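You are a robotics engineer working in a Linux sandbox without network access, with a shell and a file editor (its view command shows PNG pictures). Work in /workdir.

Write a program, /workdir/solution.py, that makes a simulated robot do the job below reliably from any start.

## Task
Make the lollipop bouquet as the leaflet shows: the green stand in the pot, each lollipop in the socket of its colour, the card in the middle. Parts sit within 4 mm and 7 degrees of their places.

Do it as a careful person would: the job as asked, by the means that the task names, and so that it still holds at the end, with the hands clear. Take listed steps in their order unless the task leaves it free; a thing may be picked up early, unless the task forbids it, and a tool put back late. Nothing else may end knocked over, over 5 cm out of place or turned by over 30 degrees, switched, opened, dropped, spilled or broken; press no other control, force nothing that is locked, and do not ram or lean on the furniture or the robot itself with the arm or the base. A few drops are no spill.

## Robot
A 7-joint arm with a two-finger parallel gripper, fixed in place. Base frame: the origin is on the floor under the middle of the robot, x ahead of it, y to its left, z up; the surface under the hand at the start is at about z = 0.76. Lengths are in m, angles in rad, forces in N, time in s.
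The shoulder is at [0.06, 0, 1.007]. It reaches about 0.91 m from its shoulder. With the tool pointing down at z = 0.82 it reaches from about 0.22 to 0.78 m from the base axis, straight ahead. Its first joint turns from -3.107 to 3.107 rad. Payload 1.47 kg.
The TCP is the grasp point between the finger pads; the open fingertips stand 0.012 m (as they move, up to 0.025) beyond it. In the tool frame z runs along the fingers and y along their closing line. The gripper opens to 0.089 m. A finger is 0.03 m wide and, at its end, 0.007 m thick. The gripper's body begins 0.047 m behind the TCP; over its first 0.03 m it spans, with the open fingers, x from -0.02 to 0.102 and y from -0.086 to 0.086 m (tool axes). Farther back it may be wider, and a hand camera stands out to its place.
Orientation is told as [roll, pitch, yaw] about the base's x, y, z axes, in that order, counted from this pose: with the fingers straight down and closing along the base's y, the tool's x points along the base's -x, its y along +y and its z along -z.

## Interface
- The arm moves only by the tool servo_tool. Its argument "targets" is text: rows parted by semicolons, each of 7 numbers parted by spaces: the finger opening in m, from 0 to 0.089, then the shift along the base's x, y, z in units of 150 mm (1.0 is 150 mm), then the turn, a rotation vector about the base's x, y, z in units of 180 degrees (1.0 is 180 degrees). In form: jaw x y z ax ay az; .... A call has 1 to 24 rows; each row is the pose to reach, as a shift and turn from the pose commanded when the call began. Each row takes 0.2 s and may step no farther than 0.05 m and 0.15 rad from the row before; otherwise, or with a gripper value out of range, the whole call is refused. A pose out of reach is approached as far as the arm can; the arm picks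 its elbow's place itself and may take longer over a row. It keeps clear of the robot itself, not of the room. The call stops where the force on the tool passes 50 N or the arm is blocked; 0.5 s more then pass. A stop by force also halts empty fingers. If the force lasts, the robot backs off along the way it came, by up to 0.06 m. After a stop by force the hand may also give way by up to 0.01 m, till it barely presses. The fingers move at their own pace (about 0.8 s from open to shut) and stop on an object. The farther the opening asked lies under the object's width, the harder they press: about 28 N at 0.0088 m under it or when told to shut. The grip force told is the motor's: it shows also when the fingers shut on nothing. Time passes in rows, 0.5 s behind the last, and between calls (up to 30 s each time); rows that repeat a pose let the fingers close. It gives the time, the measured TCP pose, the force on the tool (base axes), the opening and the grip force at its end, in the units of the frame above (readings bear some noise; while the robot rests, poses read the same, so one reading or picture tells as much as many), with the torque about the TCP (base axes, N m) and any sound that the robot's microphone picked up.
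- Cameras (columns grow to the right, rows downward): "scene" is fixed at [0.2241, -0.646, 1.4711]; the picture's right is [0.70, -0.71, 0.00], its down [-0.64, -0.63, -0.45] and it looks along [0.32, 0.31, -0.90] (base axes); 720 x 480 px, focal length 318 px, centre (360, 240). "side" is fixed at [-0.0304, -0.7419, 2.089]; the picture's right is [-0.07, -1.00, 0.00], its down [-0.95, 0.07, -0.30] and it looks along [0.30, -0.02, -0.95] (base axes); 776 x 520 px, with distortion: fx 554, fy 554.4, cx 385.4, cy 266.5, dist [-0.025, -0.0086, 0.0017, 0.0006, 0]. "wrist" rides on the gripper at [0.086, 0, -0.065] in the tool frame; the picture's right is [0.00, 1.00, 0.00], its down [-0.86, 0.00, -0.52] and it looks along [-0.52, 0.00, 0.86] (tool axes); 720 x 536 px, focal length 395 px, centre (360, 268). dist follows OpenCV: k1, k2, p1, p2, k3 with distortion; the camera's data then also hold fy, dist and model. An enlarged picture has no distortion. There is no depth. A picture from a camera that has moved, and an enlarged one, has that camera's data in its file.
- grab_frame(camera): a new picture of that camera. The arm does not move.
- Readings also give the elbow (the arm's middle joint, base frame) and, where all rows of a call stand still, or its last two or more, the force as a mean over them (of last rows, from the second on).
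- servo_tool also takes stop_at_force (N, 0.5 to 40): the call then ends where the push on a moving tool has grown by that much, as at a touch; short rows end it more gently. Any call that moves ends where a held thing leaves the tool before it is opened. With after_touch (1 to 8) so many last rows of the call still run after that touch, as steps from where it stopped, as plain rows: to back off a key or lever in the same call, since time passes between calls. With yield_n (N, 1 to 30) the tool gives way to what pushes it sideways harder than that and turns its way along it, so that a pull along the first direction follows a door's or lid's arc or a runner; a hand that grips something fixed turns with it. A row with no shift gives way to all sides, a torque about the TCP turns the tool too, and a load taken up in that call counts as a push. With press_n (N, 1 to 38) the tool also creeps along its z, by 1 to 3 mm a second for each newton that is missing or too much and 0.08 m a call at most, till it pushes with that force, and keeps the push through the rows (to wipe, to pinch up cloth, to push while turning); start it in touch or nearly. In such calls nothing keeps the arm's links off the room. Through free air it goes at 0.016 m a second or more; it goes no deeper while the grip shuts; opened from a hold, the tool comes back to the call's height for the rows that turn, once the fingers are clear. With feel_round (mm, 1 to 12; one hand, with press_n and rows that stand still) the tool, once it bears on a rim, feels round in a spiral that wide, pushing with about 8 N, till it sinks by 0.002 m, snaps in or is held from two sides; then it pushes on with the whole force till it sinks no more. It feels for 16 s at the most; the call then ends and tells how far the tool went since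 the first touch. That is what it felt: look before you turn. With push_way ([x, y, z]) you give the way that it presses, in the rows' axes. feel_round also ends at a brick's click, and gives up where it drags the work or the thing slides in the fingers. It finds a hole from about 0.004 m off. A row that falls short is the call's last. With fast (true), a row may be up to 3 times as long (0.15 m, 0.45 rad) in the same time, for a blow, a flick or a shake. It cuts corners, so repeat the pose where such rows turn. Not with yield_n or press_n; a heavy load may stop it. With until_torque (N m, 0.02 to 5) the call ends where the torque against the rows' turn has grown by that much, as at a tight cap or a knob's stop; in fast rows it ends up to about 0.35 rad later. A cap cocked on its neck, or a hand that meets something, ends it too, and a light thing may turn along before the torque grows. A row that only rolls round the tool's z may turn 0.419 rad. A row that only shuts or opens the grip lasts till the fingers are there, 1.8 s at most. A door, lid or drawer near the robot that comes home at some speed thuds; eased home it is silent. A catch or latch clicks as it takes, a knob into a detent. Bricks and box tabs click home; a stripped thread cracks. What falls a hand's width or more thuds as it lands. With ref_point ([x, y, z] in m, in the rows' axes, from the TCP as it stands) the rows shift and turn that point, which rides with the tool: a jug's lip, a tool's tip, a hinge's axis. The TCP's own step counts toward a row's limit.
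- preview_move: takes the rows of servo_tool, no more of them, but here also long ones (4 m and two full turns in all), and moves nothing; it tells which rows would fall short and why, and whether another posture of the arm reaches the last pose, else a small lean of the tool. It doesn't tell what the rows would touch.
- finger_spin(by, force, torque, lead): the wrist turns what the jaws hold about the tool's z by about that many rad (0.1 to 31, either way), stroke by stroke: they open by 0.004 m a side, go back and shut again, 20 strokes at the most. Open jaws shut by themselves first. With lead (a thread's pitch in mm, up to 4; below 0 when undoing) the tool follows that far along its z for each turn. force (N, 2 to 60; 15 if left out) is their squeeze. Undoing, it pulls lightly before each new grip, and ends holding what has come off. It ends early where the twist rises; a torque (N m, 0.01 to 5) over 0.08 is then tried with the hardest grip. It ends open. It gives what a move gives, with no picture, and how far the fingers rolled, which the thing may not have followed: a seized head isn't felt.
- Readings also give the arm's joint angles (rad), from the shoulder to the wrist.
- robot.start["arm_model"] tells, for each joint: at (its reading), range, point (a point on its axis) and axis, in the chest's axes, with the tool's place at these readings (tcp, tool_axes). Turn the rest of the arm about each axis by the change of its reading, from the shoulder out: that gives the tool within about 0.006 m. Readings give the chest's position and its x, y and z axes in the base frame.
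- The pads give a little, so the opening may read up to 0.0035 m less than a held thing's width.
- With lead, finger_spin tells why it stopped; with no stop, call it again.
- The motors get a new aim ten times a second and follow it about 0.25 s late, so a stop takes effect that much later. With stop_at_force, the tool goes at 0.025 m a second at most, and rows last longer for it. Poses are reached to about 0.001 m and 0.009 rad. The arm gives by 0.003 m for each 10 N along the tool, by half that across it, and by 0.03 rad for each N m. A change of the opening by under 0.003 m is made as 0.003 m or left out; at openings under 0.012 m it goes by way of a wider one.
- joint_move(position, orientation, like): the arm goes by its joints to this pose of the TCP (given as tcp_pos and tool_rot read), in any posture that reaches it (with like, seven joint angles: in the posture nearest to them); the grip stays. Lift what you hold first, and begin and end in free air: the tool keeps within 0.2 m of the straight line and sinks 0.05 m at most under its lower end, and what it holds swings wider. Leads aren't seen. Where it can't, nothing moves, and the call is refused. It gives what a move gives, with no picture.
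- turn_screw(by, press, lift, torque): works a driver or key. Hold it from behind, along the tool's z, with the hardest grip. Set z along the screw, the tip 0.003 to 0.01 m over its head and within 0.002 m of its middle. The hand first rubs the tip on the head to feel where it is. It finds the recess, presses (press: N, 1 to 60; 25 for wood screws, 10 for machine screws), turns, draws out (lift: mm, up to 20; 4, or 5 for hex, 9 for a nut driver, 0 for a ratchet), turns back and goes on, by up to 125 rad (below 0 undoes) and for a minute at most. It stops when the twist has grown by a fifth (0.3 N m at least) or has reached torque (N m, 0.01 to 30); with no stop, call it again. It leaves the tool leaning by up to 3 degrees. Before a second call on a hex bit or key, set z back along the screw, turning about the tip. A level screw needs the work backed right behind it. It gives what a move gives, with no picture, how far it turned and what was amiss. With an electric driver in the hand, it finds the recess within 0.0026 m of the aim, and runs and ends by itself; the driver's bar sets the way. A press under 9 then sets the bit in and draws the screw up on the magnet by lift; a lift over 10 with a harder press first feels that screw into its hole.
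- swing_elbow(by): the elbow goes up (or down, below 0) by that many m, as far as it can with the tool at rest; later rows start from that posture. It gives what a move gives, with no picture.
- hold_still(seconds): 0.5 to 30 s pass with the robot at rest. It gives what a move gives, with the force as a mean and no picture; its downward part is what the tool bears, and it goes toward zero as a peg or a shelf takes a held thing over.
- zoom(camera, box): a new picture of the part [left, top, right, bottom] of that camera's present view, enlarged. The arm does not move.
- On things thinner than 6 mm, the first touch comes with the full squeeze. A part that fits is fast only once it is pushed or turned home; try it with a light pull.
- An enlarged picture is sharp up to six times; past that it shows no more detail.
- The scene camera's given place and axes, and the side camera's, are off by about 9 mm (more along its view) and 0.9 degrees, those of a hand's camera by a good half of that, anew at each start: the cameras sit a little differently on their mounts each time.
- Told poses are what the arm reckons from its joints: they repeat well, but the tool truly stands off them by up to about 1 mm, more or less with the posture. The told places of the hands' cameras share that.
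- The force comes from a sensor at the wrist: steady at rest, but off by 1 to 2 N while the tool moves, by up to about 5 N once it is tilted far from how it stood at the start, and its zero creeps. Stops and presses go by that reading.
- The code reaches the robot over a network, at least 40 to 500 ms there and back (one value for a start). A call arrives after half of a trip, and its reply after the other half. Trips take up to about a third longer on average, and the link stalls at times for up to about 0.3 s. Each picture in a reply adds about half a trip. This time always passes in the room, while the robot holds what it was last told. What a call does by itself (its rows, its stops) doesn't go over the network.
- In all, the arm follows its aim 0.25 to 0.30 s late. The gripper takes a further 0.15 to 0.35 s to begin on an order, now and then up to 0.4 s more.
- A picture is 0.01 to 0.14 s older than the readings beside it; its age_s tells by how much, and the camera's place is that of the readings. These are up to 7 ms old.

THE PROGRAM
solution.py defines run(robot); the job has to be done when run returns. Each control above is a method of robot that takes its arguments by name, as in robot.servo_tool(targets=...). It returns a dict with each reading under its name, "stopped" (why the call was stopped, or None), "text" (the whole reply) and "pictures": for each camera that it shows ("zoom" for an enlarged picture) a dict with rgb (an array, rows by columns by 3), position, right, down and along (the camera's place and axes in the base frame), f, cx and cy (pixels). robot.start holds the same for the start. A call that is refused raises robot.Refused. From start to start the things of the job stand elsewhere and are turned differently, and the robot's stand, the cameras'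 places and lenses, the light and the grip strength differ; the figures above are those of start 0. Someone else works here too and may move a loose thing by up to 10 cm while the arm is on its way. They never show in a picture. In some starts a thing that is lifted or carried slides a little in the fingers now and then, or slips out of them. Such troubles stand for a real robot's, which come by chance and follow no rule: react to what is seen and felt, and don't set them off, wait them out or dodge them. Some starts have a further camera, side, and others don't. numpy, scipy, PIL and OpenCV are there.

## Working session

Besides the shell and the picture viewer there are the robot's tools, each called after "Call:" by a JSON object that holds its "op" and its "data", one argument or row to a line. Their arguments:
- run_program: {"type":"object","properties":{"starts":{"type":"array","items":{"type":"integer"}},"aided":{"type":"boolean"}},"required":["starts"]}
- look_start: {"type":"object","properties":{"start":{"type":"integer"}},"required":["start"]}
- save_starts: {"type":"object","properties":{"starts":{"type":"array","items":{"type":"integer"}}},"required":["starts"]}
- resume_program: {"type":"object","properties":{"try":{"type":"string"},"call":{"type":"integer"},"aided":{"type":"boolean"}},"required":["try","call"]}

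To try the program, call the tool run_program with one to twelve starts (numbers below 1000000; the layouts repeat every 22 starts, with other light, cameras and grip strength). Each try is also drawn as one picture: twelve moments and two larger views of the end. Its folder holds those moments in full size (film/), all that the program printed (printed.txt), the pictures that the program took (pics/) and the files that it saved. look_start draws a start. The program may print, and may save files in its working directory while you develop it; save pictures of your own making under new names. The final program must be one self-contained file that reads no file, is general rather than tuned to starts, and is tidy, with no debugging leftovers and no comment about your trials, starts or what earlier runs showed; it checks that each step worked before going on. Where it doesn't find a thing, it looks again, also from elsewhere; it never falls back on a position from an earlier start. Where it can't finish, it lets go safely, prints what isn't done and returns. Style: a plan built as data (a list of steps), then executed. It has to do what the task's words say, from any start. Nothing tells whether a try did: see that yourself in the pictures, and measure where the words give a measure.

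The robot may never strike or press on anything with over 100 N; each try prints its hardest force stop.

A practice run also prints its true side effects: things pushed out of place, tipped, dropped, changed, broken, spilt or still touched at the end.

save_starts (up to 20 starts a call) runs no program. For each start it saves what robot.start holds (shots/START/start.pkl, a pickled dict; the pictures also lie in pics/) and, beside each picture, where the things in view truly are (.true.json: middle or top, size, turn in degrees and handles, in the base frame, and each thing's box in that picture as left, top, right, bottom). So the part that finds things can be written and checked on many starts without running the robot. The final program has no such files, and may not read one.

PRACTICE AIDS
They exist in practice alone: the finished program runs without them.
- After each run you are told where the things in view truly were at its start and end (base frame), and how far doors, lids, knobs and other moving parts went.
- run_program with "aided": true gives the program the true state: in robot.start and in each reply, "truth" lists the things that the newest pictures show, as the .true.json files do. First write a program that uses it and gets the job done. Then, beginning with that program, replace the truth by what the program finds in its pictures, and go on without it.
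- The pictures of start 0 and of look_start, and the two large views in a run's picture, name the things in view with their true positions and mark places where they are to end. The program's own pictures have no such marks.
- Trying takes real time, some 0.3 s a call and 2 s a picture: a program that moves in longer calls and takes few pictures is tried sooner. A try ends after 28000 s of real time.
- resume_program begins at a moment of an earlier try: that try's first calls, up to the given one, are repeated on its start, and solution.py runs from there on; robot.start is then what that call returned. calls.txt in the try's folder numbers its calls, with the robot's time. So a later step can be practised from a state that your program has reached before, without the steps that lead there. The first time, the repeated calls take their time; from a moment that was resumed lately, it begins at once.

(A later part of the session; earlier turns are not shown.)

```bash
cd /workdir && cat src/m5_fit.py src/m5b_models.py src/m6_find.py
```

```text
# ---------------------------------------------------------------- fitting models to the edges in pictures
# A model's edges are rows of marks: a point on an edge, then the edge's direction there.

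def line(a, b, count):
    a, b = np.asarray(a, float), np.asarray(b, float)
    return np.c_[np.linspace(a, b, 2 * count + 1)[1::2], np.tile(unit(b - a), (count, 1))]


def oblong(half_x, half_y, z, step):
    corners = np.array([[1, 1, 1], [-1, 1, 1], [-1, -1, 1], [1, -1, 1], [1, 1, 1]]) * [half_x, half_y, z]
    return np.vstack([line(a, b, int(norm(b - a) / step)) for a, b in zip(corners, corners[1:])])


def circle(centre, axis, radius, count):
    spokes = heading(np.arange(count) * 2 * np.pi / count) @ along(centre, axis)[:3, :3].T
    return np.c_[centre + radius * spokes, np.cross(unit(axis), spokes)]


def ball_outline(centre, radius, eye, count):
    sine = min(radius / norm(eye - centre), 0.9)
    return circle(centre + unit(eye - centre) * radius * sine, eye - centre, radius * np.sqrt(1 - sine ** 2), count)


def rod_outline(a, b, radius, eye, count):
    axes = along(a, b - a, eye - a + 1e-6)
    sine = min(radius / max(local(axes, eye)[0], 1e-6), 0.9)
    offsets = radius * np.array([[sine, side * np.sqrt(1 - sine ** 2), 0] for side in (1, -1)]) @ axes[:3, :3].T
    return np.vstack([line(a + offset, b + offset, count) for offset in offsets])


def twist(values):
    return frame(values[:3], spin(values[3:6]))


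def edge_peaks(view, pixels, normals, reach, most):
    """Offsets and strengths (0 to 1) of the clearest edges that cross each pixel's normal."""
    offsets = np.arange(-reach - 2, reach + 2.1, 0.5)
    across = pixels[:, None] + offsets[:, None] * normals[:, None]
    beside = (normals[:, ::-1] * [1.5, -1.5])[:, None]
    profile = sum(sample(view.smooth, across + side * beside) for side in (-1, 0, 1)) / 3
    slope = norm(gaussian_filter1d(profile, 1.4, axis=1, order=1))
    contrast = (slope / (norm(profile) + 60))[:, 1:-1]
    before, here, after = slope[:, :-2], slope[:, 1:-1], slope[:, 2:]
    strength = np.where((here > before) & (here >= after), contrast ** 2 / (contrast ** 2 + 0.012 ** 2), 0)
    exact = offsets[1:-1] + 0.25 * np.clip((before - after) / np.minimum(before - 2 * here + after, -1e-6), -1, 1)
    rank = np.argsort(-np.where(strength > 0, contrast, 0) * np.exp(-(exact / reach) ** 2), axis=1)[:, :most]
    return np.take_along_axis(exact, rank, 1), np.take_along_axis(strength, rank, 1)


class Edges:
    """The edges near a model's marks, and how the marks move toward them as the model does (taken as linear).

    Steps are changes of the model's values, counted in their spreads."""

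    def __init__(self, slopes, peaks, strengths):
        self.slopes, self.peaks, self.strengths = (np.float32(np.vstack(part)) for part in (slopes, peaks, strengths))
        self.prior = np.eye(self.slopes.shape[1])

    def agreement(self, steps, width):
        misses = (np.float32(steps) @ self.slopes.T)[..., None] - self.peaks
        return self.strengths * np.exp(-0.5 * np.minimum((misses / width) ** 2, 60))

    def ranked(self, steps, width):
        merit = 60 * self.agreement(steps, width).max(-1).mean(-1) - 0.5 * (steps ** 2).sum(-1)
        return steps[np.argsort(-merit)]

    def stiffness(self, weights):
        return (weights.sum(-1)[..., None] * self.slopes).swapaxes(-1, -2) @ self.slopes + self.prior

    def settle(self, steps, widths):
        for width in widths:
            weights = self.agreement(steps, width)
            weights /= weights.sum(-1, keepdims=True) + 0.3
            pull = (weights * self.peaks).sum(-1) @ self.slopes
            steps = np.linalg.solve(self.stiffness(weights), pull[..., None])[..., 0]
        return self.ranked(steps, widths[-1] + 0.2)

    def search(self, steps):
        """Tries steps through a few edges each, drawn at first at random, then mostly from the best steps so far."""
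        chance = np.random.default_rng(0)
        anywhere = np.float64(self.strengths.ravel()) ** 2 + 1e-9
        for keep in (0, 0.6, 0.6, 0.6, 0.6):
            odds = np.float64(self.agreement(steps, 1.5).reshape(len(steps), -1)) + 1e-9
            odds = keep * odds / odds.sum(1, keepdims=True) + (1 - keep) * anywhere / anywhere.sum()
            picks = np.vstack([chance.choice(len(row), (400 // len(odds), len(self.prior)), p=row) for row in odds])
            rows = self.slopes[picks // self.peaks.shape[1]]
            pull = (self.peaks.ravel()[picks, None] * rows).sum(1)
            tries = np.linalg.solve(rows.swapaxes(1, 2) @ rows + self.prior, pull[..., None])[..., 0]
            steps = self.settle(np.vstack([steps, self.ranked(tries, 2.0)[:12]]), (2.5, 1.5, 1.0))
            apart = np.abs((steps[:, None] - steps) @ self.slopes.T).mean(-1) > 0.7
            steps = steps[(apart | ~np.tri(len(steps), k=-1, dtype=bool)).all(1)][:8]
        return steps


Sight = namedtuple("Sight", "view place marks")
Match = namedtuple("Match", "values doubt support")


def match(sights, spread, search=True):
    """Finds the values that lay marks onto edges, how doubtful each is, and each mark's support by an edge.

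    sights(values) lists views, the marks that each shows, and place(values): their frame in the camera's.
    The values lie within about their spread of zero."""
    spread = np.asarray(spread, float)
    free = np.flatnonzero(spread)
    values, doubt = np.zeros((2, len(spread)))
    for wide in (search, False, False):
        steps, parts = values[free][None] / spread[free], []
        for view, place, marks in sights(values):
            if len(marks):
                pixels = view.pixels(put(place(values), marks[:, :3]))
                tangents = unit(view.pixels(put(place(values), marks[:, :3] + 1e-4 * marks[:, 3:])) - pixels)
                normals = tangents[:, ::-1] * [1, -1]
                moved = [view.pixels(put(place(values + 1e-3 * step), marks[:, :3])) for step in np.diag(spread)[free]]
                slopes = 1e3 * ((moved - pixels) * normals).sum(-1).T
                reach = np.clip(2.5 * np.percentile(norm(slopes), 80), 5, 80) if wide else 5
                peaks, strengths = edge_peaks(view, pixels, normals, reach, 8 if wide else 3)
                parts.append((slopes, peaks + slopes @ steps.T, strengths))
        if not parts:
            return Match(values, spread, np.zeros(1))
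        edges = Edges(*zip(*parts))
        steps = edges.settle(edges.search(steps) if wide else steps, (1.5, 1.0, 0.8, 0.7, 0.7))
        values[free] = steps[0] * spread[free]
    agreement = edges.agreement(steps[0], 1.0)
    doubt[free] = np.sqrt(np.diag(np.linalg.inv(edges.stiffness(agreement)))) * spread[free]
    return Match(values, doubt, agreement.max(-1))


def visible_marks(model, view, pose, others=(), held=False):
    """The marks of a model at this pose that the view shows."""
    eye = local(pose, view.eye)
    marks = model.edges(eye)
    pixels = view.project(put(pose, marks[:, :3]))
    marks = marks[view.contains(pixels) if held else view.shows(pixels)]
    if len(marks) and model.exact:
        marks = marks[~hidden(eye, marks[:, :3], model.bulk, -0.0004)]
    if len(marks):
        fingers = [solid.at(view.tool) for solid in finger_solids(view.opening)] if held else []
        marks = marks[~hidden(view.eye, put(pose, marks[:, :3]), [*others, *fingers], 0.0005)]
    return marks


Fit = namedtuple("Fit", "pose doubt support marks")


def fit(model, views, pose, spread, others=(), about=None, held=False, search=True):
    """The model's pose that suits the views best; the spread is of shifts and turns of a frame, by default its own."""
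    about = pose if about is None else about
    offset = inverse(about) @ pose

    def sights(values):
        return [Sight(view, lambda v, seen=inverse(view.pose) @ about: seen @ twist(v) @ offset,
                      visible_marks(model, view, about @ twist(values) @ offset, others, held)) for view in views]

    values, doubt, support = match(sights, spread, search)
    return Fit(about @ twist(values) @ offset, doubt, support.mean(), len(support))


def track(model, views, pose, spread, *others, **options):
    """Like fit, but it stays near the given pose unless one farther off suits the views clearly better."""
    near, far = (fit(model, views, pose, share * np.array(spread), *others, **options) for share in (0.4, 1.3))
    log("    track", round(near.support, 2), round(far.support, 2), near.marks, far.marks, round(norm(near.pose[:3, 3] - far.pose[:3, 3]) * 1e3, 1))
    if far.support < near.support + 0.07 or far.marks < 0.6 * near.marks:
        return near
    return fit(model, views, far.pose, 0.4 * np.array(spread), *others, **options)


# ---------------------------------------------------------------- the edges of the things

# A thing's solids, its marks as seen from a place, spots that show it by their tints, and whether the solids are exact.
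Model = namedtuple("Model", "bulk edges spots exact", defaults=[(), True])


def finger_edges(opening):
    y, z = opening / 2, fingertip(opening)
    marks = np.vstack([line((-0.015, y, z - 0.028), (-0.015, y, z - 0.006), 14),
                       line((-0.010, y, z - 0.0008), (0.010, y, z - 0.0008), 14),
                       line((0.0156, y + 0.0069, z - 0.011), (0.0156, y + 0.0069, z - 0.005), 6),
                       line((0.0148, y + 0.003, z - 0.0012), (0.0148, y + 0.006, z - 0.0012), 5)])
    return np.vstack([marks, marks * [1, -1, 1, 1, -1, 1]])


def pot_edges(eye):
    corners = [line((x, y, 0.004), (x, y, POT_RIM), 10) for x, y in grid(*[(-0.049, 0.049)] * 2)
               if (eye[0] / x > 1) != (eye[1] / y > 1)]
    return np.vstack([oblong(0.049, 0.049, POT_RIM, 0.006), oblong(0.045, 0.045, POT_RIM, 0.008),
                      oblong(0.049, 0.049, 0, 0.008), *corners])


def stand_edges(eye):
    marks = [oblong(0.0425, 0.0425, 0.006, 0.006), circle(POST[:3, 3], Z, 0.009, 20), circle(POST[:3, 3], Z, 0.0048, 12),
             rod_outline(0.02 * Z, POST[:3, 3], 0.009, eye, 4)]
    for socket in SOCKETS.values():
        mouth, axis = socket[:3, 3], socket[:3, 2]
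        marks += [circle(mouth, axis, 0.0062, 16), circle(mouth, axis, 0.0041, 10),
                  rod_outline(mouth, mouth + 0.028 * axis, 0.0062, eye, 4)]
    return np.vstack(marks)


def tip_edges(length, radius, eye):
    """The outline of a stick's rounded end."""
    marks = ball_outline((length - radius) * Z, radius, eye, 36)
    beyond = marks[:, 2] - marks[:, 2].mean()
    return marks[beyond > 0.6 * beyond.max()]


def lollipop_edges(eye):
    head = ball_outline(np.zeros(3), HEAD - 0.0001, eye, 56)
    band = np.vstack([circle(z * Z, Z, 0.0151, 28) for z in (-0.0026, 0.0027)])
    return np.vstack([head[np.abs(head[:, 2]) > 0.003], band[unit(band[:, :3]) @ unit(eye) > 0.4],
                      rod_outline(0.031 * Z, (STICK - 0.003) * Z, 0.00225, eye, 20), tip_edges(STICK, 0.00225, eye)])


def card_edges(eye):
    face = 0.002 * np.sign(eye[1]) * Y
    rims = np.vstack([circle(face, Y, DISC, 40), circle(-face, Y, DISC, 40)])
    return np.vstack([rims[rims[:, 2] < DISC - 0.001], tip_edges(CARD_STICK, 0.0029, eye),
                      rod_outline(0.032 * Z, (CARD_STICK - 0.004) * Z, 0.0029, eye, 30)])


def table_edges(eye):
    return np.vstack([line((-0.5, -0.195, -0.009), (0.43, -0.195, -0.009), 50),
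                      line((0.43, -0.195, -0.009), (0.43, 0.1, -0.009), 30),
                      line((-0.375, 0.165, 0.118), (-0.235, 0.165, 0.118), 20),
                      line((-0.226, 0.170, 0.118), (-0.226, 0.220, 0.118), 10)])


def leaflet_edges(eye):
    corners = put(LEAFLET_LEAN, [[-0.21, 0, 0.15], [-0.21, 0, 0.004], [0.21, 0, 0.004], [0.21, 0, 0.15]])
    return np.vstack([line(a, b, 30) for a, b in zip(corners, corners[1:])])


def holder_model(block):
    return Model([block], lambda eye: oblong(*block.half[:2], 0.030, 0.006),
                 [("wood", oblong(*0.8 * block.half[:2], 0.030, 0.01)[:, :3])])


BARE_HEAD = Model([], lambda eye: ball_outline(np.zeros(3), HEAD, eye, 36))
MODELS = {
    "board": Model([BOARD], lambda eye: oblong(0.2995, 0.1445, -0.0005, 0.012)),
    "table": Model([TABLE], table_edges, exact=False),
    "gifts": Model([GIFTS, CLUTTER], table_edges, exact=False),
    "leaflet": Model([LEAFLET], leaflet_edges, exact=False),
    "holder": holder_model(HOLDER),
    "card holder": holder_model(CARD_HOLDER),
    "pot": Model(POT, pot_edges, [("pink", oblong(0.046, 0.046, POT_RIM - 0.002, 0.01)[:, :3])]),
    "stand": Model(STAND, stand_edges, [("green", oblong(0.037, 0.037, 0.006, 0.012)[:, :3])] + [
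        (colour, put(SOCKETS[colour], np.outer([0.006, 0.011, 0.016], Z))) for colour in COLOURS]),
    "card": Model(CARD, card_edges, [("white", circle(np.zeros(3), Y, DISC - 0.002, 16)[:, :3]),
                                     ("wood", np.outer(span(0.036, 0.15, 0.008), Z))]),
    "bouquet": Model([cylinder(POT_RIM * Z, 0.18 * Z, 0.07)], None),
    **{colour: Model(LOLLIPOP, lollipop_edges, [(colour, grid(*[(-0.006, 0, 0.006)] * 2, (-0.007, 0.007)))])
       for colour in COLOURS}}

FLOOR = ("board", "table")
BOUQUET = ("pot", "stand", "card", *COLOURS)
THINGS = ("holder", "card holder", *BOUQUET)

# How far a thing may lie off its known pose, along and about its own axes.
SPREADS = {**dict.fromkeys(THINGS, (0.003, 0.003, 0.001, 0, 0, 0.04)),
           "stand": (0.003, 0.003, 0.001, 0.004, 0.004, 0.04), "card": (0.002, 0.002, 0.001, 0.015, 0.015, 0.06),
           **dict.fromkeys(COLOURS, (0.0012, 0.003, 0.003, 0.04, 0.015, 0))}


def solids_of(poses, names=None, but=()):
    return [solid.at(pose) for name, pose in poses.items() if name in (names or poses) and name not in but
            for solid in MODELS[name].bulk]


# ---------------------------------------------------------------- finding things

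def spot_board(views, shoulder):
    """The work board's rough pose and a score: a plain oblong in patterned blue cloth, wood at its left end."""
    cell, cells = 0.008, 300
    steps = (np.arange(cells) - cells // 2) * cell
    plane = grid(steps, steps, [BOARD_TOP]).reshape(cells, cells, 3)
    total, weight = np.zeros((cells, cells, 2)), np.full((cells, cells, 1), 1e-3)
    for view in views:
        red, _, blue = np.moveaxis(cv2.GaussianBlur(view.smooth, (0, 0), 1.5) + 4, -1, 0)
        blueness = (blue - red) / (blue + red)
        clues = np.dstack([2 * ramp(blueness, 0.08, 0.25) - 1, ramp(-blueness, 0.12, 0.25)])
        pixels = view.project(plane)
        shown = (view.shows(pixels) & (view.scale(plane) < 2000))[..., None]
        total += sample(clues, pixels) * shown
        weight += shown
    cloth, wood = np.moveaxis(total / weight, -1, 0).astype(np.float32)
    patch = grid(steps[105:196], steps[105:196], [0]).reshape(91, 91, 3)
    best = -1, None
    for yaw in np.radians(np.arange(0, 360, 2.0)):
        spots = patch @ spin(yaw * Z)
        beyond = (np.abs(spots[..., :2]) - BOARD.half[:2]).max(-1)
        masks = [(beyond > 0) & (beyond < 0.035), (beyond < 0) & (beyond > -0.035), beyond < 0,
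                 HOLDER.gap(spots + [0.19, 0, 0.01]) < 0]
        ring, edge, inside, holder = (np.float32(mask / mask.sum()) for mask in masks)
        score = (cv2.filter2D(cloth, -1, ring - (edge + inside) / 2) + cv2.filter2D(wood, -1, holder - inside)) / 3
        score[(plane - shoulder) @ heading(yaw + np.pi / 2) < 0.1] = -1
        if score.max() > best[0]:
            best = score.max(), upright(plane.reshape(-1, 3)[score.argmax()], yaw)
    return best


def calibrate(views, board, kinematics):
    """How the hand camera sits off its told place, the errors of the joints' readings, and the board's fit.

    The fingers fix the camera's place in the hand; the board's rim, seen from many sides, fixes the rest."""
    blend = copy.copy(views[0])
    blend.smooth = np.mean([view.smooth for view in views], 0)

    def fingers(mount):
        return Sight(blend, lambda v: inverse(NOMINAL_MOUNT @ mount @ twist(v)), finger_edges(blend.opening))

    def rim(view):
        def place(v):
            camera = kinematics.drift(view.joints, errors + v[12:]) @ view.told @ mount @ twist(v)
            return inverse(camera) @ board @ twist(v[6:])
        return Sight(view, place, visible_marks(MODELS["board"], view, board))

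    def refit_board(spread):
        for view in views:
            view.correct(kinematics.drift(view.joints, errors), mount)
        return fit(MODELS["board"], views, board, spread)

    mount = twist(match(lambda _: [fingers(np.eye(4))], [0.005, 0.005, 0.008, 0.005, 0.005, 0.005]).values)
    errors = np.zeros(7)
    board = refit_board([0.02, 0.02, 0, 0, 0, 0.03]).pose
    spread = np.r_[[0.001] * 3, 0.005, 0.005, 0.003, 0.002, 0.002, 0, 0, 0, 0.003, 0, [0.002] * 5, 0]
    for _ in range(3):
        values = match(lambda _: [fingers(mount), *map(rim, views)], spread).values
        mount, board, errors = mount @ twist(values), board @ twist(values[6:]), errors + values[12:]
    return mount, errors, refit_board([0.001, 0.001, 0.001, 0, 0, 0.002])


def white_balance(views, board):
    """Gains that make the board a plain middle grey."""
    points = put(board, grid(span(-0.28, 0.28, 0.01), span(-0.13, 0.13, 0.01), [0]))
    seen = [sample(view.smooth, view.project(points))[view.shows(view.project(points))] for view in views]
    return np.float32(152 / np.median(np.vstack(seen), 0))


def tint_score(model, views, poses):
    """How well those of the model's spots that are in view show their tints, at each pose."""
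    scores, weights = [], []
    for tint, spots in model.spots:
        value, count = tint_at(views, tint, put(poses, spots))
        scores.append(value.mean(-1))
        weights.append((count > 0).mean(-1))
    return np.sum(scores, 0) / np.maximum(np.sum(weights, 0), 0.3 * len(weights))


def stick_score(views, heads, ways):
    """How well a white stick shows that leaves each head each way."""
    points = heads[..., None, :] + np.linspace(0.036, STICK - 0.005, 12)[:, None] * ways[..., None, :]

    def ridge(view):
        aside = 0.005 * unit(np.cross(points - view.eye, ways[..., None, :]))
        left, middle, right = (sample(view.whiteness, view.project(points + side * aside)) for side in (-1, 0, 1))
        return ramp((middle - np.maximum(left, right)) / (middle + 20), 0.02, 0.2) * ramp(middle, 70, 170)

    return mean_over(views, points, ridge)[0].mean(-1)


class Finder:
    """Finds a thing anywhere on the table in some views, given the poses of the other things known so far.

    Its searches yield rough poses, each with its spread."""

    def __init__(self, views, poses):
        self.views, self.poses, self.others = views, poses, solids_of(poses)

    def patches(self, tint, shape, heights, yaws, count):
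        """The poses, best first, where a patch of this tint and shape stands out in the planes at these heights."""
        cell = 0.004
        xs, ys = np.arange(-0.66, 0.45, cell), np.arange(-0.23, 0.30, cell)
        places = put(self.poses["board"], grid(xs, ys, heights)).reshape(len(xs), len(ys), len(heights), 3)
        amount, witnesses = tint_at(self.views, tint, places)
        amount = np.float32(amount * (witnesses + 1) / (witnesses + 2))
        steps = cell * np.arange(-(reach := int(norm(shape.half[:2]) / cell) + 3), reach + 1)
        scores = []
        for yaw in yaws:
            gaps = Solid(shape.kind, upright((0, 0, 0), yaw), shape.half * [1, 1, 9]).gap(grid(steps, steps, [0]))
            inside, around = gaps < 0, (gaps > 0.002) & (gaps < 0.012)
            kernel = (inside / inside.sum() - 0.6 * around / around.sum()).reshape(len(steps), -1)
            scores.append(cv2.filter2D(amount, -1, np.float32(kernel)).reshape(amount.shape))
        score, turn = np.max(scores, 0), np.argmax(scores, 0)
        for solid in solids_of(self.poses, ["gifts", "leaflet"]):
            score[solid.gap(places) < 0] = 0
        for _ in range(count):
            best = np.unravel_index(score.argmax(), score.shape)
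            if score[best] < 0.08:
                return
            yield upright(places[best], yaw_of(self.poses["board"]) + yaws[turn[best]])
            score[norm((places - places[best])[..., :2]) < max(0.022, shape.half[1])] = 0

    def block(self, tint, shape, height, turn):
        for top in self.patches(tint, shape, [height], np.arange(0, turn, np.pi / 16), 3):
            yield shifted(top, -height * Z), (0.005, 0.005, 0.001, 0, 0, 0.1)

    def tumbled(self, name, place, reach, stations):
        """The pose that shows a thing's tints best, with its axis between two stations within reach of the place."""
        def poses(rows):
            axes = spin(rows[:, 3:6])
            return frame(place + rows[:, :3] - rows[:, 6:] * axes[:, :, 2], axes)

        bounds = np.transpose([(-reach, reach)] * 3 + [(-np.pi, np.pi)] * 3 + [stations])
        return poses(climb(lambda rows: tint_score(MODELS[name], self.views, poses(rows)), *bounds, 10000))[0]

    def stand(self):
        tops = list(self.patches("green", PLATE, [0.006, 0.030, 0.056], [0, 0.4, 0.8, 1.2], 3))
        for top in tops:
            shifts = grid(*[span(-0.016, 0.016, 0.004)] * 2, [-0.006])
            poses = np.array([upright(top[:3, 3] + shift, yaw) for shift in shifts for yaw in span(0, 6.2, 0.1)])
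            yield poses[tint_score(MODELS["stand"], self.views, poses).argmax()], (0.004, 0.004, 0.005, 0.03, 0.03, 0.08)
        for top in tops:
            yield self.tumbled("stand", top[:3, 3], 0.04, (0.0, 0.03)), (0.004, 0.004, 0.004, 0.08, 0.08, 0.08)

    def card(self):
        places = []
        if "card holder" in self.poses:
            top = self.poses["card holder"] @ along((0, 0, CARD_STICK + 0.005), -Z, X)
            places.append(top @ upright((0, 0, 0), np.pi * (top[:3, 1] @ self.poses["board"][:3, 1] > 0)))
        if "stand" in self.poses:
            places += [self.poses["stand"] @ POST @ frame((depth - CARD_STICK) * Z) for depth in (POST_DEPTH, 0.035)]
        for yaw, place in itertools.product((0, 0.5, -0.5, 1, -1, 1.5), places):
            yield place @ upright((0, 0, 0), yaw), (0.003, 0.003, 0.004, 0.02, 0.02, 0.15)
        known = solids_of(self.poses, ["holder", "card holder", "leaflet"]) + [GIFTS.at(self.poses["gifts"])]
        rest = Finder([view.without(known) for view in self.views], self.poses)
        for spot in rest.patches("wood", ball((0, 0, 0), 0.003), span(-0.006, 0.17, 0.008), [0], 4):
            pose = self.tumbled("card", spot[:3, 3], 0.012, (DISC, CARD_STICK))
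            reverse = pose @ frame((DISC + CARD_STICK) * Z, spin(np.pi * Y))
            for yaw, place in itertools.product((0, 0.5, -0.5, 1, -1, 1.5), (pose, reverse)):
                yield place @ upright((0, 0, 0), yaw), (0.004, 0.004, 0.004, 0.04, 0.04, 0.15)

    def lollipop(self, colour):
        ways = heading(*grid(span(0, 6.25, 0.03), span(-1.4, 0.9, 0.07)).T)
        heights = [0.006, 0.015, 0.027, 0.045, 0.065, 0.085, 0.11, 0.135, 0.16]
        guesses = []
        for top in self.patches(colour, LOLLIPOP[0], heights, [0], 4):
            head = fit(BARE_HEAD, self.views, top, [0.003, 0.003, 0.007, 0, 0, 0], self.others).pose[:3, 3]
            some = ways[(head + STICK * ways - self.poses["board"][:3, 3])[:, 2] > -0.045]
            score = stick_score(self.views, head, some) + 0.4 * tint_at(self.views, colour, head + 0.024 * some)[0]
            for _ in range(2):
                way = some[score.argmax()]
                guess = along(head, way, Z)
                guesses.append((score.max() * tint_score(MODELS[colour], self.views, guess), guess))
                score[some @ way > 0.94] = 0
        log("  guesses", sorted([round(float(g[0]), 2) for g in guesses])[::-1])
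        for score, guess in sorted(guesses, key=lambda guess: -guess[0])[:3]:
            if score > 0.15:
                yield guess, (0.005, 0.003, 0.003, 0.04, 0.07, 0)

    def find(self, name, likely):
        """The thing's pose, or None. Fits start at the likely poses, then wherever the views suggest it."""
        search = {"holder": self.block("wood", HOLDER, 0.030, np.pi),
                  "card holder": self.block("wood", CARD_HOLDER, 0.030, np.pi),
                  "pot": self.block("pink", POT[0], POT_RIM, np.pi / 2),
                  "stand": self.stand(), "card": self.card()}.get(name, self.lollipop(name))
        near = ((pose, SPREADS[name], 1.0) for pose in likely)
        farther = ((pose, 4 * np.array(SPREADS[name]), 0.95) for pose in likely[:1])
        model, best, least = MODELS[name], None, 0.42
        for guess, spread, trust in itertools.chain(near, farther, ((*guess, 0.88) for guess in search)):
            found = fit(model, self.views, guess, spread, self.others)
            tint = max(tint_score(model, [view], found.pose) for view in self.views) if model.spots else 1
            merit = trust * found.support * np.sqrt(min(1, found.marks / 90)) * min(1, tint / 0.5)
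            log("  find", name, round(found.support, 2), found.marks, round(float(tint), 2))
            if merit > least:
                best, least = found.pose, merit
            if least > 0.7:
                break
        return best
```

```bash
cd /workdir && cat src/m7_arm.py src/m8_plan.py
```

```text
# ---------------------------------------------------------------- moving the arm

POINTING_DOWN = np.diag([-1.0, 1.0, -1.0])


class Trouble(Exception):
    """A step did not work out."""


class Arm:
    """The arm with its gripper and hand camera."""

    def __init__(self, robot):
        self.robot = robot
        self.kinematics = Kinematics(robot.start)
        self.mount, self.errors = np.eye(4), np.zeros(7)
        self.note(robot.start)
        self.jaw = min(self.width, WIDE_OPEN)
        self.load = NO_LOAD
        self.offset = robot.start["pictures"]["wrist"]["position"] - put(self.pose, CAMERA_AT)

    def note(self, reply):
        """Takes in the readings of a reply and tells why the call was stopped, if it was."""
        told = frame(reply["tcp_pos"], Rotation.from_euler("xyz", reply["tool_rot"]).as_matrix() @ POINTING_DOWN)
        self.joints = np.array(reply["joint angles"])
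        self.pose = self.kinematics.drift(self.joints, self.errors) @ told
        self.force = np.array(reply["contact_force"])
        self.width = reply["width"]
        log("    .", reply.get("time"), (self.pose[:3, 3] * 1e3).round(1), self.width, reply["grip_force"], self.force, reply.get("stopped") or "", reply.get("sound") or "")
        return reply.get("stopped")

    def follow(self, poses, **options):
        rows = [[self.jaw, *(pose[:3, 3] - self.pose[:3, 3]) / 0.15,
                 *turn_between(self.pose[:3, :3], pose[:3, :3]) / np.pi] for pose in poses]
        targets = "; ".join(" ".join(f"{number:.6f}" for number in row) for row in rows)
        return self.note(self.robot.servo_tool(targets=targets, **options))

    def move(self, goal, step=0.025, **options):
        """Goes straight to the pose and tells why it stopped short, if it did."""
        poses = between(self.pose, goal, step, 0.1)[1:]
        while len(poses) > 22:
            stopped, poses = self.follow(poses[:22], **options), poses[22:]
            if stopped:
                return stopped
        return self.follow([*poses, goal], **options)

    def glide(self, goal, **options):
        if self.move(goal, **options):
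            raise Trouble("a move was stopped")

    def grip(self, jaw):
        if jaw != self.jaw:
            self.jaw = jaw
            self.follow([self.pose])

    def picture(self):
        view = View(self.robot.grab_frame(camera="wrist")["pictures"]["wrist"], self.offset, self.width, self.joints)
        view.correct(self.kinematics.drift(self.joints, self.errors), self.mount)
        self.pose = view.tool
        return view

    def room(self, joints, solids):
        """How far arm, hand and load stay from the solids in each posture."""
        poses = self.kinematics.forward(joints)
        tips, _, body = hand_beads(round(self.width, 3))
        return np.minimum(clearance(poses, np.vstack([tips[::3], body, self.load]), solids),
                          self.kinematics.clearance(joints, solids))

    def route(self, posture, solids):
        """Postures that lead to the given one with the TCP near the straight line, or above it.

        The way may be tight at its ends; away from them it is to be wide."""
        ends = np.array([self.joints, posture])
        places, tight = self.kinematics.forward(ends)[:, :3, 3], self.room(ends, solids) - 0.003
        stride, drawback = (0.7, 2.0) if len(self.load) else (1.2, 0.3)
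        shares = span(0, 1, stride / max(np.abs(ends[1] - ends[0]).max(), 0.1))[:, None]
        detours = itertools.product((0, 0.025, 0.05, 0.08, 0.12, 0.18, 0.25), (0, 0.06, 0.12, 0.25))
        best = -np.inf, None
        for lift, inward in sorted(detours, key=lambda detour: detour[0] + drawback * detour[1]):
            plain = ends[0] + shares * (ends[1] - ends[0])
            poses = self.kinematics.forward(plain)
            poses[:, :3, 3] = places[0] + shares * (places[1] - places[0]) + lift * Z
            poses[:, :2, 3] *= 1 - inward
            joints, merit = self.kinematics.solve(poses, plain)
            stops = [ends[0], *joints[(merit > 0) & (np.abs(joints[:, None] - ends).max(2).min(1) > 0.02)], ends[1]]
            path = np.vstack([np.linspace(a, b, 2 + int(np.abs(b - a).max() / 0.04)) for a, b in zip(stops, stops[1:])])
            room = self.room(path, solids)
            wanted = np.minimum((tight + 0.08 * np.abs(path[:, None] - ends).max(2)).min(1), 0.04)
            spare = (room - wanted).min()
            if spare > best[0] and room.min() > min(tight.min(), 0.008):
                best = spare, stops[1:]
            if spare >= 0:
                break
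        log("route", round(best[0] * 1e3), (tight * 1e3).round(), lift, inward, len(best[1] or ()))
        if best[1] is None:
            raise Trouble("there is no free way")
        return best[1]

    def jump(self, pose, posture, halvings=2):
        """One move by the joints; where the robot refuses it, two shorter ones."""
        rpy = Rotation.from_matrix(pose[:3, :3] @ POINTING_DOWN).as_euler("xyz")
        try:
            reply = self.robot.joint_move(position=pose[:3, 3].tolist(), orientation=rpy.tolist(),
                                          like=posture.tolist())
        except self.robot.Refused as refusal:
            log("refused", refusal)
            if not halvings:
                raise Trouble("the robot refuses the move") from refusal
            middle = (self.joints + posture) / 2
            self.jump(self.kinematics.forward(middle)[0], middle, halvings - 1)
            return self.jump(pose, posture, halvings - 1)
        if self.note(reply):
            raise Trouble("a move was stopped")
        log("jump off by", np.abs(self.joints - posture).max().round(2), (self.joints - posture).round(2) if np.abs(self.joints - posture).max() > .1 else "")

    def travel(self, posture, solids):
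        """Goes to the posture through free air."""
        for stop in self.route(posture, solids):
            self.jump(self.kinematics.forward(stop)[0], stop)

    def face(self, target, distance, side, solids):
        """Brings the camera to look at the target, as nearly from the given side as it can."""
        outward = np.arctan2(*(target - self.kinematics.shoulder)[1::-1])
        sides = np.vstack([unit(side), Z, heading(*grid(np.radians(range(0, 360, 30)), [1.3, 1.05, 0.8]).T)])
        options = [(2 * angle(way, side) + 0.25 * abs(roll) + 4 * farther, way, roll, farther) for way in sides
                   for roll in (0, 0.7, -0.7, 1.4, -1.4) for farther in (0, 0.08)]
        options.sort(key=lambda option: option[0])
        for first in range(0, len(options), 30):
            batch = options[first:first + 30]
            cameras = np.array([along(target + (distance + farther) * way, -way, np.cross(heading(outward + roll), way))
                                for _, way, roll, farther in batch])
            joints, merit = self.kinematics.postures(cameras @ inverse(NOMINAL_MOUNT))
            good = (merit > 0.08) & (self.room(joints, solids) > 0.03)
            if good.any():
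                self.travel(joints[good.argmax()], solids)
                return self.grip(self.jaw if len(self.load) else WIDE_OPEN)
        raise Trouble("there is no place to look from")


# ---------------------------------------------------------------- ways to hold the parts, and places for them

# A hold grips one of a part's solids. It offers a grasp for each mix of its options, of which the first are the best:
# the tool's azimuth, lean and slant about an axis in degrees, a station on that axis, its x and its z in the tool frame,
# and whether the tool comes in along its own z (1) or from above (0). A tight hold takes any values between its options.
Hold = namedtuple("Hold", "solid axis opening width cost options tight", defaults=[False])
Offers = namedtuple("Offers", "tools hovers lifts costs merits")
ALL_ROUND, ANY_TURN = range(0, 360, 12), (-30, 390)
HEAD_SLANTS = -48, -54, -42, -36, -30, -20, -10, 0, 10, 20


def plumb(pose):
    return along(pose[:3, 3], -Z, pose[:3, 2])


def stands_in_hole(pose):
    return pose[2, 2] < -0.9


def either_way(most, step):
    return sorted(span(-most, most, step), key=abs)


LOLLIPOP_HOLDS = [
    Hold(0, plumb, 0.046, 0.030, 0.0, (ALL_ROUND, (0, 8, -8), HEAD_SLANTS, [0], (-0.007, 0, 0.007), (0.016, 0.019), [0])),
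    Hold(0, plumb, 0.038, 0.030, 0.5, (ALL_ROUND, (0, 10, -10, 18, -18, 25, -25), HEAD_SLANTS, [0],
                                       (-0.007, -0.010, 0, 0.010), (0.016, 0.019, 0.0215), [0])),
    Hold(1, np.array, 0.014, 0.0045, 1.0, (ALL_ROUND, [0], (84, 90, 96, 78, 102, 66, 114, 54),
                                           span(0.047, 0.107, 0.010), [0], (0.017, 0.019, 0.021, 0.0225), [0])),
    Hold(0, plumb, 0.036, 0.030, 2.0, (ANY_TURN, (0, -36, 36), (0, -68, 68), [0],
                                       (0, -0.012, 0.012), (0.016, 0.022), (0, 1)), True),
    Hold(1, np.array, 0.010, 0.0045, 2.0, (ANY_TURN, [0], (90, 30, 150), (0.038, 0.109),
                                           (0, -0.012, 0.012), (0.017, 0.023), (0, 1)), True)]

# A shove pushes a lollipop's head with the shut fingers; its last options are the push's bearing and length.
SHOVE = Hold(0, plumb, 0.0, 0.0, 0.0, (ANY_TURN, (0, -45, 45), (0, -68, 68), [0], (0, -0.022, 0.022),
                                       (0.012, 0.032), (0, 1), ANY_TURN, (0.025, 0.08)), True)
POST_HOLD = Hold(1, lambda pose: pose @ POST, 0.036, 0.018, 0.0,
                 (ALL_ROUND, (0, 10, -10), either_way(32, 8), (0.011, 0.007), [0], [0.015], [0]))
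CARD_STICK_HOLD = Hold(1, np.array, 0.020, 0.0058, 0.0,
                       (ALL_ROUND, [0], (35, 42, 28, 50, 58, 65), (0.066, 0.058, 0.050, 0.074), [0], (0.016, 0.020), [1]))
LYING_CARD_HOLD = Hold(1, np.array, 0.014, 0.0058, 1.0, (ANY_TURN, [0], (90, 30, 150), (0.08, 0.047, 0.148),
                                                         (0, -0.0135, 0.0135), (0.017, 0.0235), (0, 1)), True)
TIPPED_POST_HOLD = POST_HOLD._replace(cost=1.0, tight=True, options=(
    ANY_TURN, (0, -40, 40), (0, -75, 75), (0.011, 0.005, 0.014), (0, -0.008, 0.008), (0.015, 0.02), (0, 1)))
CARD_FACE_HOLD = Hold(0, np.array, 0.030, 0.004, 0.0, ((0, 180), [0], either_way(60, 10), (-0.008, -0.016), [0], [0.018], [1]))
HOLDS = {"stand": [POST_HOLD, TIPPED_POST_HOLD], "card": [CARD_STICK_HOLD, LYING_CARD_HOLD],
         **dict.fromkeys(COLOURS, LOLLIPOP_HOLDS)}
TIPS = {"stand": 0 * Z, "card": CARD_STICK * Z, **dict.fromkeys(COLOURS, STICK * Z)}


def offers_of(hold, pose, rows):
    """The tool poses that rows of a hold's options give on a part at this pose, with the shifts to hover and to lift."""
    axes = Rotation.from_euler("ZXY", rows[:, :3] * [1, 1, -1], degrees=True).as_matrix()
    places = rows[:, 3:4] * Z - rows[:, 4:5] * axes[:, :, 0] - rows[:, 5:6] * axes[:, :, 2]
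    tools, slanting = hold.axis(pose) @ frame(places, axes), (rows[:, 6:7] > 0.5) | stands_in_hole(pose)
    hovers = 0.08 * np.where(slanting, -tools[:, :3, 2], unit(Z - tools[:, 2:3, 1] * tools[:, :3, 1]))
    lifts = np.where(slanting, -0.08 * pose[:3, 2] if stands_in_hole(pose) else hovers, 0.08 * Z)
    costs = np.abs(rows[:, :7] - [option[0] for option in hold.options[:7]]) @ [0, 0.02, 0.012, 12, 15, 120, 0.2]
    return Offers(tools, hovers, lifts, hold.cost + costs, 10 * (-0.3 - tools[:, 2, 2]))


# A berth is where a part goes: its seats there, all as good, and the way in, both in the frame of the host.
# The last stretch of the way, the depth, lies in a hole.
Berth = namedtuple("Berth", "host seats way depth")


def berth_in_hole(host, mouth, depth, length, rolls):
    seats = [mouth @ upright((depth - length) * Z, roll) for roll in np.radians(rolls)]
    return Berth(host, np.array(seats), mouth[:3, 2], depth)


BERTHS = {
    "stand": Berth("pot", np.array([upright(POT_FLOOR * Z, k * np.pi / 2) for k in range(4)]), -Z, POT_RIM - POT_FLOOR),
    "card": berth_in_hole("stand", POST, POST_DEPTH, CARD_STICK, [0]),
    **{colour: berth_in_hole("stand", SOCKETS[colour], SOCKET_DEPTH, STICK, ALL_ROUND) for colour in COLOURS}}

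# The lollipops leave the hand no room to follow the card all the way down the post.
CARD_ENTRIES = [berth_in_hole("stand", POST, 0.030, CARD_STICK, rolls) for rolls in (range(-42, 43, 6), ALL_ROUND)]


def card_rest():
    """The berth where a card can wait: flat on the lollipop holder, with its stick out over an edge."""
    seats = [along(mark[:3] - 0.042 * way, way, side * np.cross(Z, way))
             for mark in oblong(*HOLDER.half[:2], 0.0335, 0.034) for side in (1, -1)
             for way in (spin(turn * Z) @ np.cross(mark[3:], Z) for turn in (0, 0.45, -0.45, 0.9, -0.9))]
    return Berth("holder", np.array([seat for seat in seats if HOLDER.gap(seat[:3, 3] - 0.018 * Z) < -0.014]), -Z, 0.0)


# ---------------------------------------------------------------- choosing grasps and seats

Grasp = namedtuple("Grasp", "hold tool hover lift posture room merit")
Delivery = namedtuple("Delivery", "grasp seat posture merit")


def hover_over(tools, way, depth):
    """The shift from a seat to where the hand camera has both part and host in sight."""
    return -(depth + 0.035) * way - 0.035 * tools[..., :3, 2]


class Planner:
    """Rates the ways to take a part and to bring it to a berth, with all other things where they are."""

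    def __init__(self, kinematics, poses, name, failed=()):
        self.kinematics, self.poses, self.name, self.failed = kinematics, poses, name, failed
        self.pose = poses[name]
        self.floor = solids_of(poses, FLOOR)
        self.others = solids_of(poses, but=(name, *FLOOR))
        self.beads = beads_of(MODELS[name].bulk, 0.004)

    def elbow_room(self, tools, shifts, opening, own=(), worst=0.0):
        """How freely the hand passes from the tool poses by these shifts: 1 at best, below 0 not at all.

        Where it is worse than the worst, it is not told how much."""
        tips, blades, body = hand_beads(opening)
        tests = [(tips, self.floor, 0.0005, 0.002), (tips, own, 0.001, 0.003), (tips, self.others, 0.0012, 0.010),
                 (blades, own, 0.001, 0.003), (blades, self.others, 0.0012, 0.010),
                 (body, own, 0.003, 0.006), (body, self.others, 0.004, 0.022), (body, self.floor, 0.005, 0.012)]
        merit = np.ones(len(tools))
        for shift, (beads, solids, least, ample) in itertools.product(shifts, tests):
            left = merit > worst
            spare = clearance(shifted(tools, shift)[left], beads, solids, ample) - least
            merit[left] = np.minimum(merit[left], spare / np.where(spare > 0, ample - least, 0.01))
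        return merit

    def reach(self, tools, shifts):
        """The postures at the first shift, and how easily the arm goes on from there by the others."""
        postures, merit = self.kinematics.postures(shifted(tools, shifts[0]))
        joints = postures
        for shift in shifts:
            joints, ease = self.kinematics.solve(shifted(tools, shift), joints)
            room = self.kinematics.clearance(joints, self.floor + self.others)
            merit = np.min([merit, ease, 8 * (room - 0.012)], 0)
        return postures, np.minimum(merit / 0.25 - 0.1, 1)

    def pinned_by(self):
        """The lollipops that lie on the part."""
        drops = [frame(-depth * Z) for depth in span(0.003, 0.08, 0.002)]
        own, beads = solids_of(self.poses, [self.name]), beads_of(LOLLIPOP, 0.002)
        return [colour for colour in COLOURS if colour != self.name and colour in self.poses
                and clearance(drops @ self.poses[colour], beads, own).min() < -0.002]

    def tip_shows(self, held):
        """For each pose of the part in the hand, whether the hand camera sees its tip from above."""
        tips = local(NOMINAL_MOUNT, put(held, [TIPS[self.name]])[:, 0])
        right, down = (tips[:, :2] / np.maximum(tips[:, 2:], 1e-3)).T
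        return (np.abs(right) < 0.5) & (down > -0.62) & (down < 0.05) & (np.abs(held[:, 2, 2]) > 0.4)

    def shoves(self, offers, rows):
        """The offers set back beside the head, with the push as their lift, rated by how it hits and where it ends."""
        head, ways, lengths = self.pose[:3, 3], heading(np.radians(rows[:, 7])), rows[:, 8:]
        fingers = put(offers.tools, np.vstack(hand_beads(0.0)[:2])[:, :3]) - head
        ahead = (fingers * ways[:, None]).sum(-1)
        aside = norm(fingers - ahead[..., None] * ways[:, None])
        touch = np.where(aside < HEAD, ahead + np.sqrt(np.abs(HEAD ** 2 - aside ** 2)), -aside)
        weights = np.exp((touch - touch.max(1, keepdims=True)) / 0.001)
        normals = -unit(((fingers - touch[..., None] * ways[:, None]) * weights[..., None]).sum(1))
        ends = head + lengths * unit((ways + normals) * [1, 1, 0])
        gain = np.subtract(*(np.min([solid.gap(place) for solid in self.others], 0) for place in (ends, head)))
        start, end = (local(self.poses["table"], place)[..., 1] for place in (head, ends))
        merits = [offers.merits, 8 * ((normals * ways).sum(1) - 0.8), 100 * (HEAD - 0.004 - aside.min(1)), (gain - 0.006) / 0.03,
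                  (end + 0.13) / 0.03, (max(start, 0.13) - end) / 0.015]
        return offers._replace(tools=shifted(offers.tools, -(touch.max(1)[:, None] + 0.006) * ways),
                               lifts=(lengths + 0.006) * ways, merits=np.min(merits, 0))

    def offers(self, hold, rows, lifted, aimed):
        offers = offers_of(hold, self.pose, rows)
        tools, _, lifts, costs, merits = offers = self.shoves(offers, rows) if hold is SHOVE else offers
        lifts *= lifted
        if aimed:
            merits[~self.tip_shows(inverse(tools) @ self.pose)] = -9
        for tool in self.failed:
            costs += 2 * (norm(tools[:, :3, 3] - tool[:3, 3]) < 0.01) * (
                norm(turn_between(tools[:, :3, :3], tool[:3, :3])) < 0.3)
        return offers

    def rate(self, hold, offers, worst=0.0):
        """For each offer the room that hand and part have, the ease that the arm has, and its posture at the hover."""
        own, fixed = solids_of(self.poses, [self.name]), solids_of(self.poses, but=(self.name, *COLOURS))
        room = np.minimum(offers.merits, self.elbow_room(
            offers.tools, [share * offers.hovers for share in (0, 0.2, 0.45, 0.7, 1)], hold.opening, own, worst))
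        ease, postures, left = np.full(len(room), -9.0), np.zeros((len(room), 7)), room > worst
        if left.any():
            tools, hovers, lifts = (part[left] for part in offers[:3])
            beads, poses = self.beads[:1] if hold is SHOVE else self.beads, np.broadcast_to(self.pose, tools.shape)
            drag = [clearance(shifted(poses, share * lifts), beads, fixed, 0.0) for share in (0, 0.15, 0.4, 0.7, 1)]
            room[left] = np.min([room[left], 1 + 400 * (np.min(drag, 0) - drag[0]),
                                 self.elbow_room(tools, [0], hold.width, own[:hold.solid] + own[hold.solid + 1:], worst),
                                 self.elbow_room(tools, [lifts / 3, lifts / 1.5, lifts], hold.width, (), worst)], 0)
            postures[left], ease[left] = self.reach(tools, [hovers, 0, lifts])
        return room, ease, postures

    def grasps(self, hold, lifted=True, aimed=False):
        """The grasps of this hold that can be made, about the best first; aimed ones keep the tip in sight."""
        def promise(rows):
            some = self.offers(hold, rows, lifted, aimed)
            room, ease, _ = self.rate(hold, some, worst=-1.5)
            return np.minimum(room, 0.5 * ease) - 0.03 * some.costs

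        bounds = [list(map(end, hold.options)) for end in (min, max)]
        offers = self.offers(hold, climb(promise, *bounds) if hold.tight else grid(*hold.options), lifted, aimed)
        order = np.argsort(offers.costs, kind="stable")
        order = order[offers.merits[order] > 0]
        for batch in np.array_split(order, len(order) // 500 + 1):
            some = Offers(*(part[batch] for part in offers))
            room, ease, postures = self.rate(hold, some)
            merit = room + ease - some.costs
            for k in np.argsort(-merit):
                if min(room[k], ease[k]) > 0:
                    yield Grasp(hold, some.tools[k], some.hovers[k], some.lifts[k], postures[k], room[k], merit[k])

    def delivery(self, grasps, berth):
        """The best of these grasps (of one hold) with its best seat in the berth, or None."""
        hold, host = grasps[0].hold, self.poses[berth.host]
        pairs = grid(range(len(grasps)), range(len(berth.seats)))
        goals, way = host @ berth.seats[pairs[:, 1]], host[:3, :3] @ berth.way
        tools = goals @ inverse(self.pose) @ np.array([grasp.tool for grasp in grasps])[pairs[:, 0]]
        hover, back = hover_over(tools, way, berth.depth), -0.06 * tools[:, :3, 2]
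        inward = [0, -berth.depth * way, (hover - berth.depth * way) / 2, hover]
        room = np.minimum(self.elbow_room(tools, inward, hold.width),
                          self.elbow_room(tools, [0, back / 3, back], hold.opening))
        bystanders = solids_of(self.poses, but=(self.name, berth.host, "pot", *FLOOR))
        for shift in inward:
            room = np.minimum(room, 150 * (clearance(shifted(goals, shift), self.beads, bystanders, 0.01) - 0.002))
        left = np.flatnonzero(room > 0)
        if not len(left):
            return None
        postures, ease = self.reach(tools[left], [hover[left], -berth.depth * way, 0, back[left]])
        starts = [grasps[k] for k in pairs[left, 0]]
        merit = room[left] + ease + [start.merit for start in starts]
        merit -= 0.08 * np.abs(postures - [start.posture for start in starts]).max(1)
        if berth.depth:
            mouth = put(goals[0], TIPS[self.name]) - (berth.depth + 0.012) * way
            eyes = put(tools[left], [CAMERA_AT])[:, 0] - (berth.depth + 0.005) * way
            merit -= sum(0.5 * hidden(mouth, eyes, bystanders, margin) for margin in (0.003, 0.007, 0.012))
        best = np.where(ease > 0, merit, -np.inf).argmax()
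        seat = berth.seats[pairs[left[best], 1]]
        return Delivery(starts[best], seat, postures[best], merit[best]) if ease[best] > 0 else None

    def choose(self, berth, tight=False):
        """The best way to take the part and bring it to the berth, or None; tight holds are a last resort."""
        best = None
        for hold in HOLDS[self.name]:
            if hold.tight and (not tight or best and best.grasp.room > 0.25):
                break
            grasps = self.grasps(hold, aimed=berth.depth > 0)
            for _ in range(5):
                if best and best.merit > 3.2 - hold.cost and not hold.tight:
                    break
                some = list(itertools.islice(grasps, max(4, 180 // len(berth.seats))))
                delivery = some and self.delivery(some, berth)
                if delivery and (not best or (delivery.grasp.room > best.grasp.room + 0.1 if hold.tight
                                              else delivery.merit > best.merit)):
                    best = delivery
                if not some or (best and best.merit > some[-1].merit + 1.5):
                    break
        return best

    def turning_grasp(self, goal):
        """A grasp with which the card can be turned to the goal where it stands, or None."""
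        for hold in (CARD_FACE_HOLD, CARD_STICK_HOLD):
            for grasp in itertools.islice(self.grasps(hold, lifted=False), 40):
                tool = goal @ inverse(self.pose) @ grasp.tool
                path = np.vstack([between(grasp.tool, tool, 0.02, 0.15), [shifted(tool, -0.06 * tool[:3, 2])]])
                if min(self.elbow_room(path, [0], hold.opening).min(), self.kinematics.solve(path, grasp.posture)[1].min()) > 0.02:
                    return grasp
        return None

    def clearing(self, resting, pitches=(0,)):
        """A berth of free places on the board from which the part, resting like this, is easy to take."""
        board, hold = self.poses["board"], HOLDS[self.name][0]
        resting = frame(axes=resting)
        resting[2, 3] = 0.001 - (put(resting, self.beads[:, :3])[:, 2] - self.beads[:, 3]).min()
        spots = np.array([upright((x, y, 0), yaw) @ resting for x, y, yaw in
                          grid(span(-0.26, 0.26, 0.04), span(-0.11, 0.11, 0.037), np.radians(range(0, 360, 30)))])
        spots = spots[(np.abs(put(spots, self.beads[:, :3])[..., :2]) < BOARD.half[:2] - 0.008).all((1, 2))]
        room = clearance(board @ spots, self.beads, self.others)
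        roomy = np.argsort(-room)[:160]
        spots = spots[roomy]
        tools = board @ spots @ inverse(resting) @ offers_of(hold, resting, grid(*hold.options)[:1]).tools[0]
        merit = room[roomy] / 0.05 + self.elbow_room(tools, [0, 0.04 * Z], hold.opening)
        merit += self.reach(tools, [0.08 * Z, 0])[1] + np.random.default_rng(0).uniform(0, 0.3, len(spots))
        turns = [frame(axes=spin(pitch * Y) @ spin(roll * Z)) for pitch in pitches for roll in (0, 0.35, -0.35, 0.7, -0.7)]
        seats = [spot @ turn for spot in spots[np.argsort(-merit)[:16]] for turn in turns]
        return Berth("board", np.array(seats), -Z, 0.0)

    def parking(self):
        """The berth where the part can wait."""
        if self.name == "card":
            return card_rest()
        ahead = Planner(self.kinematics, {**self.poses, "bouquet": self.poses.get("pot", np.eye(4))}, self.name)
        if self.name == "stand":
            return ahead.clearing(np.eye(3))
        return ahead.clearing(along((0, 0, 0), heading(0, -0.113), Z)[:3, :3], pitches=(0, 0.13))
```

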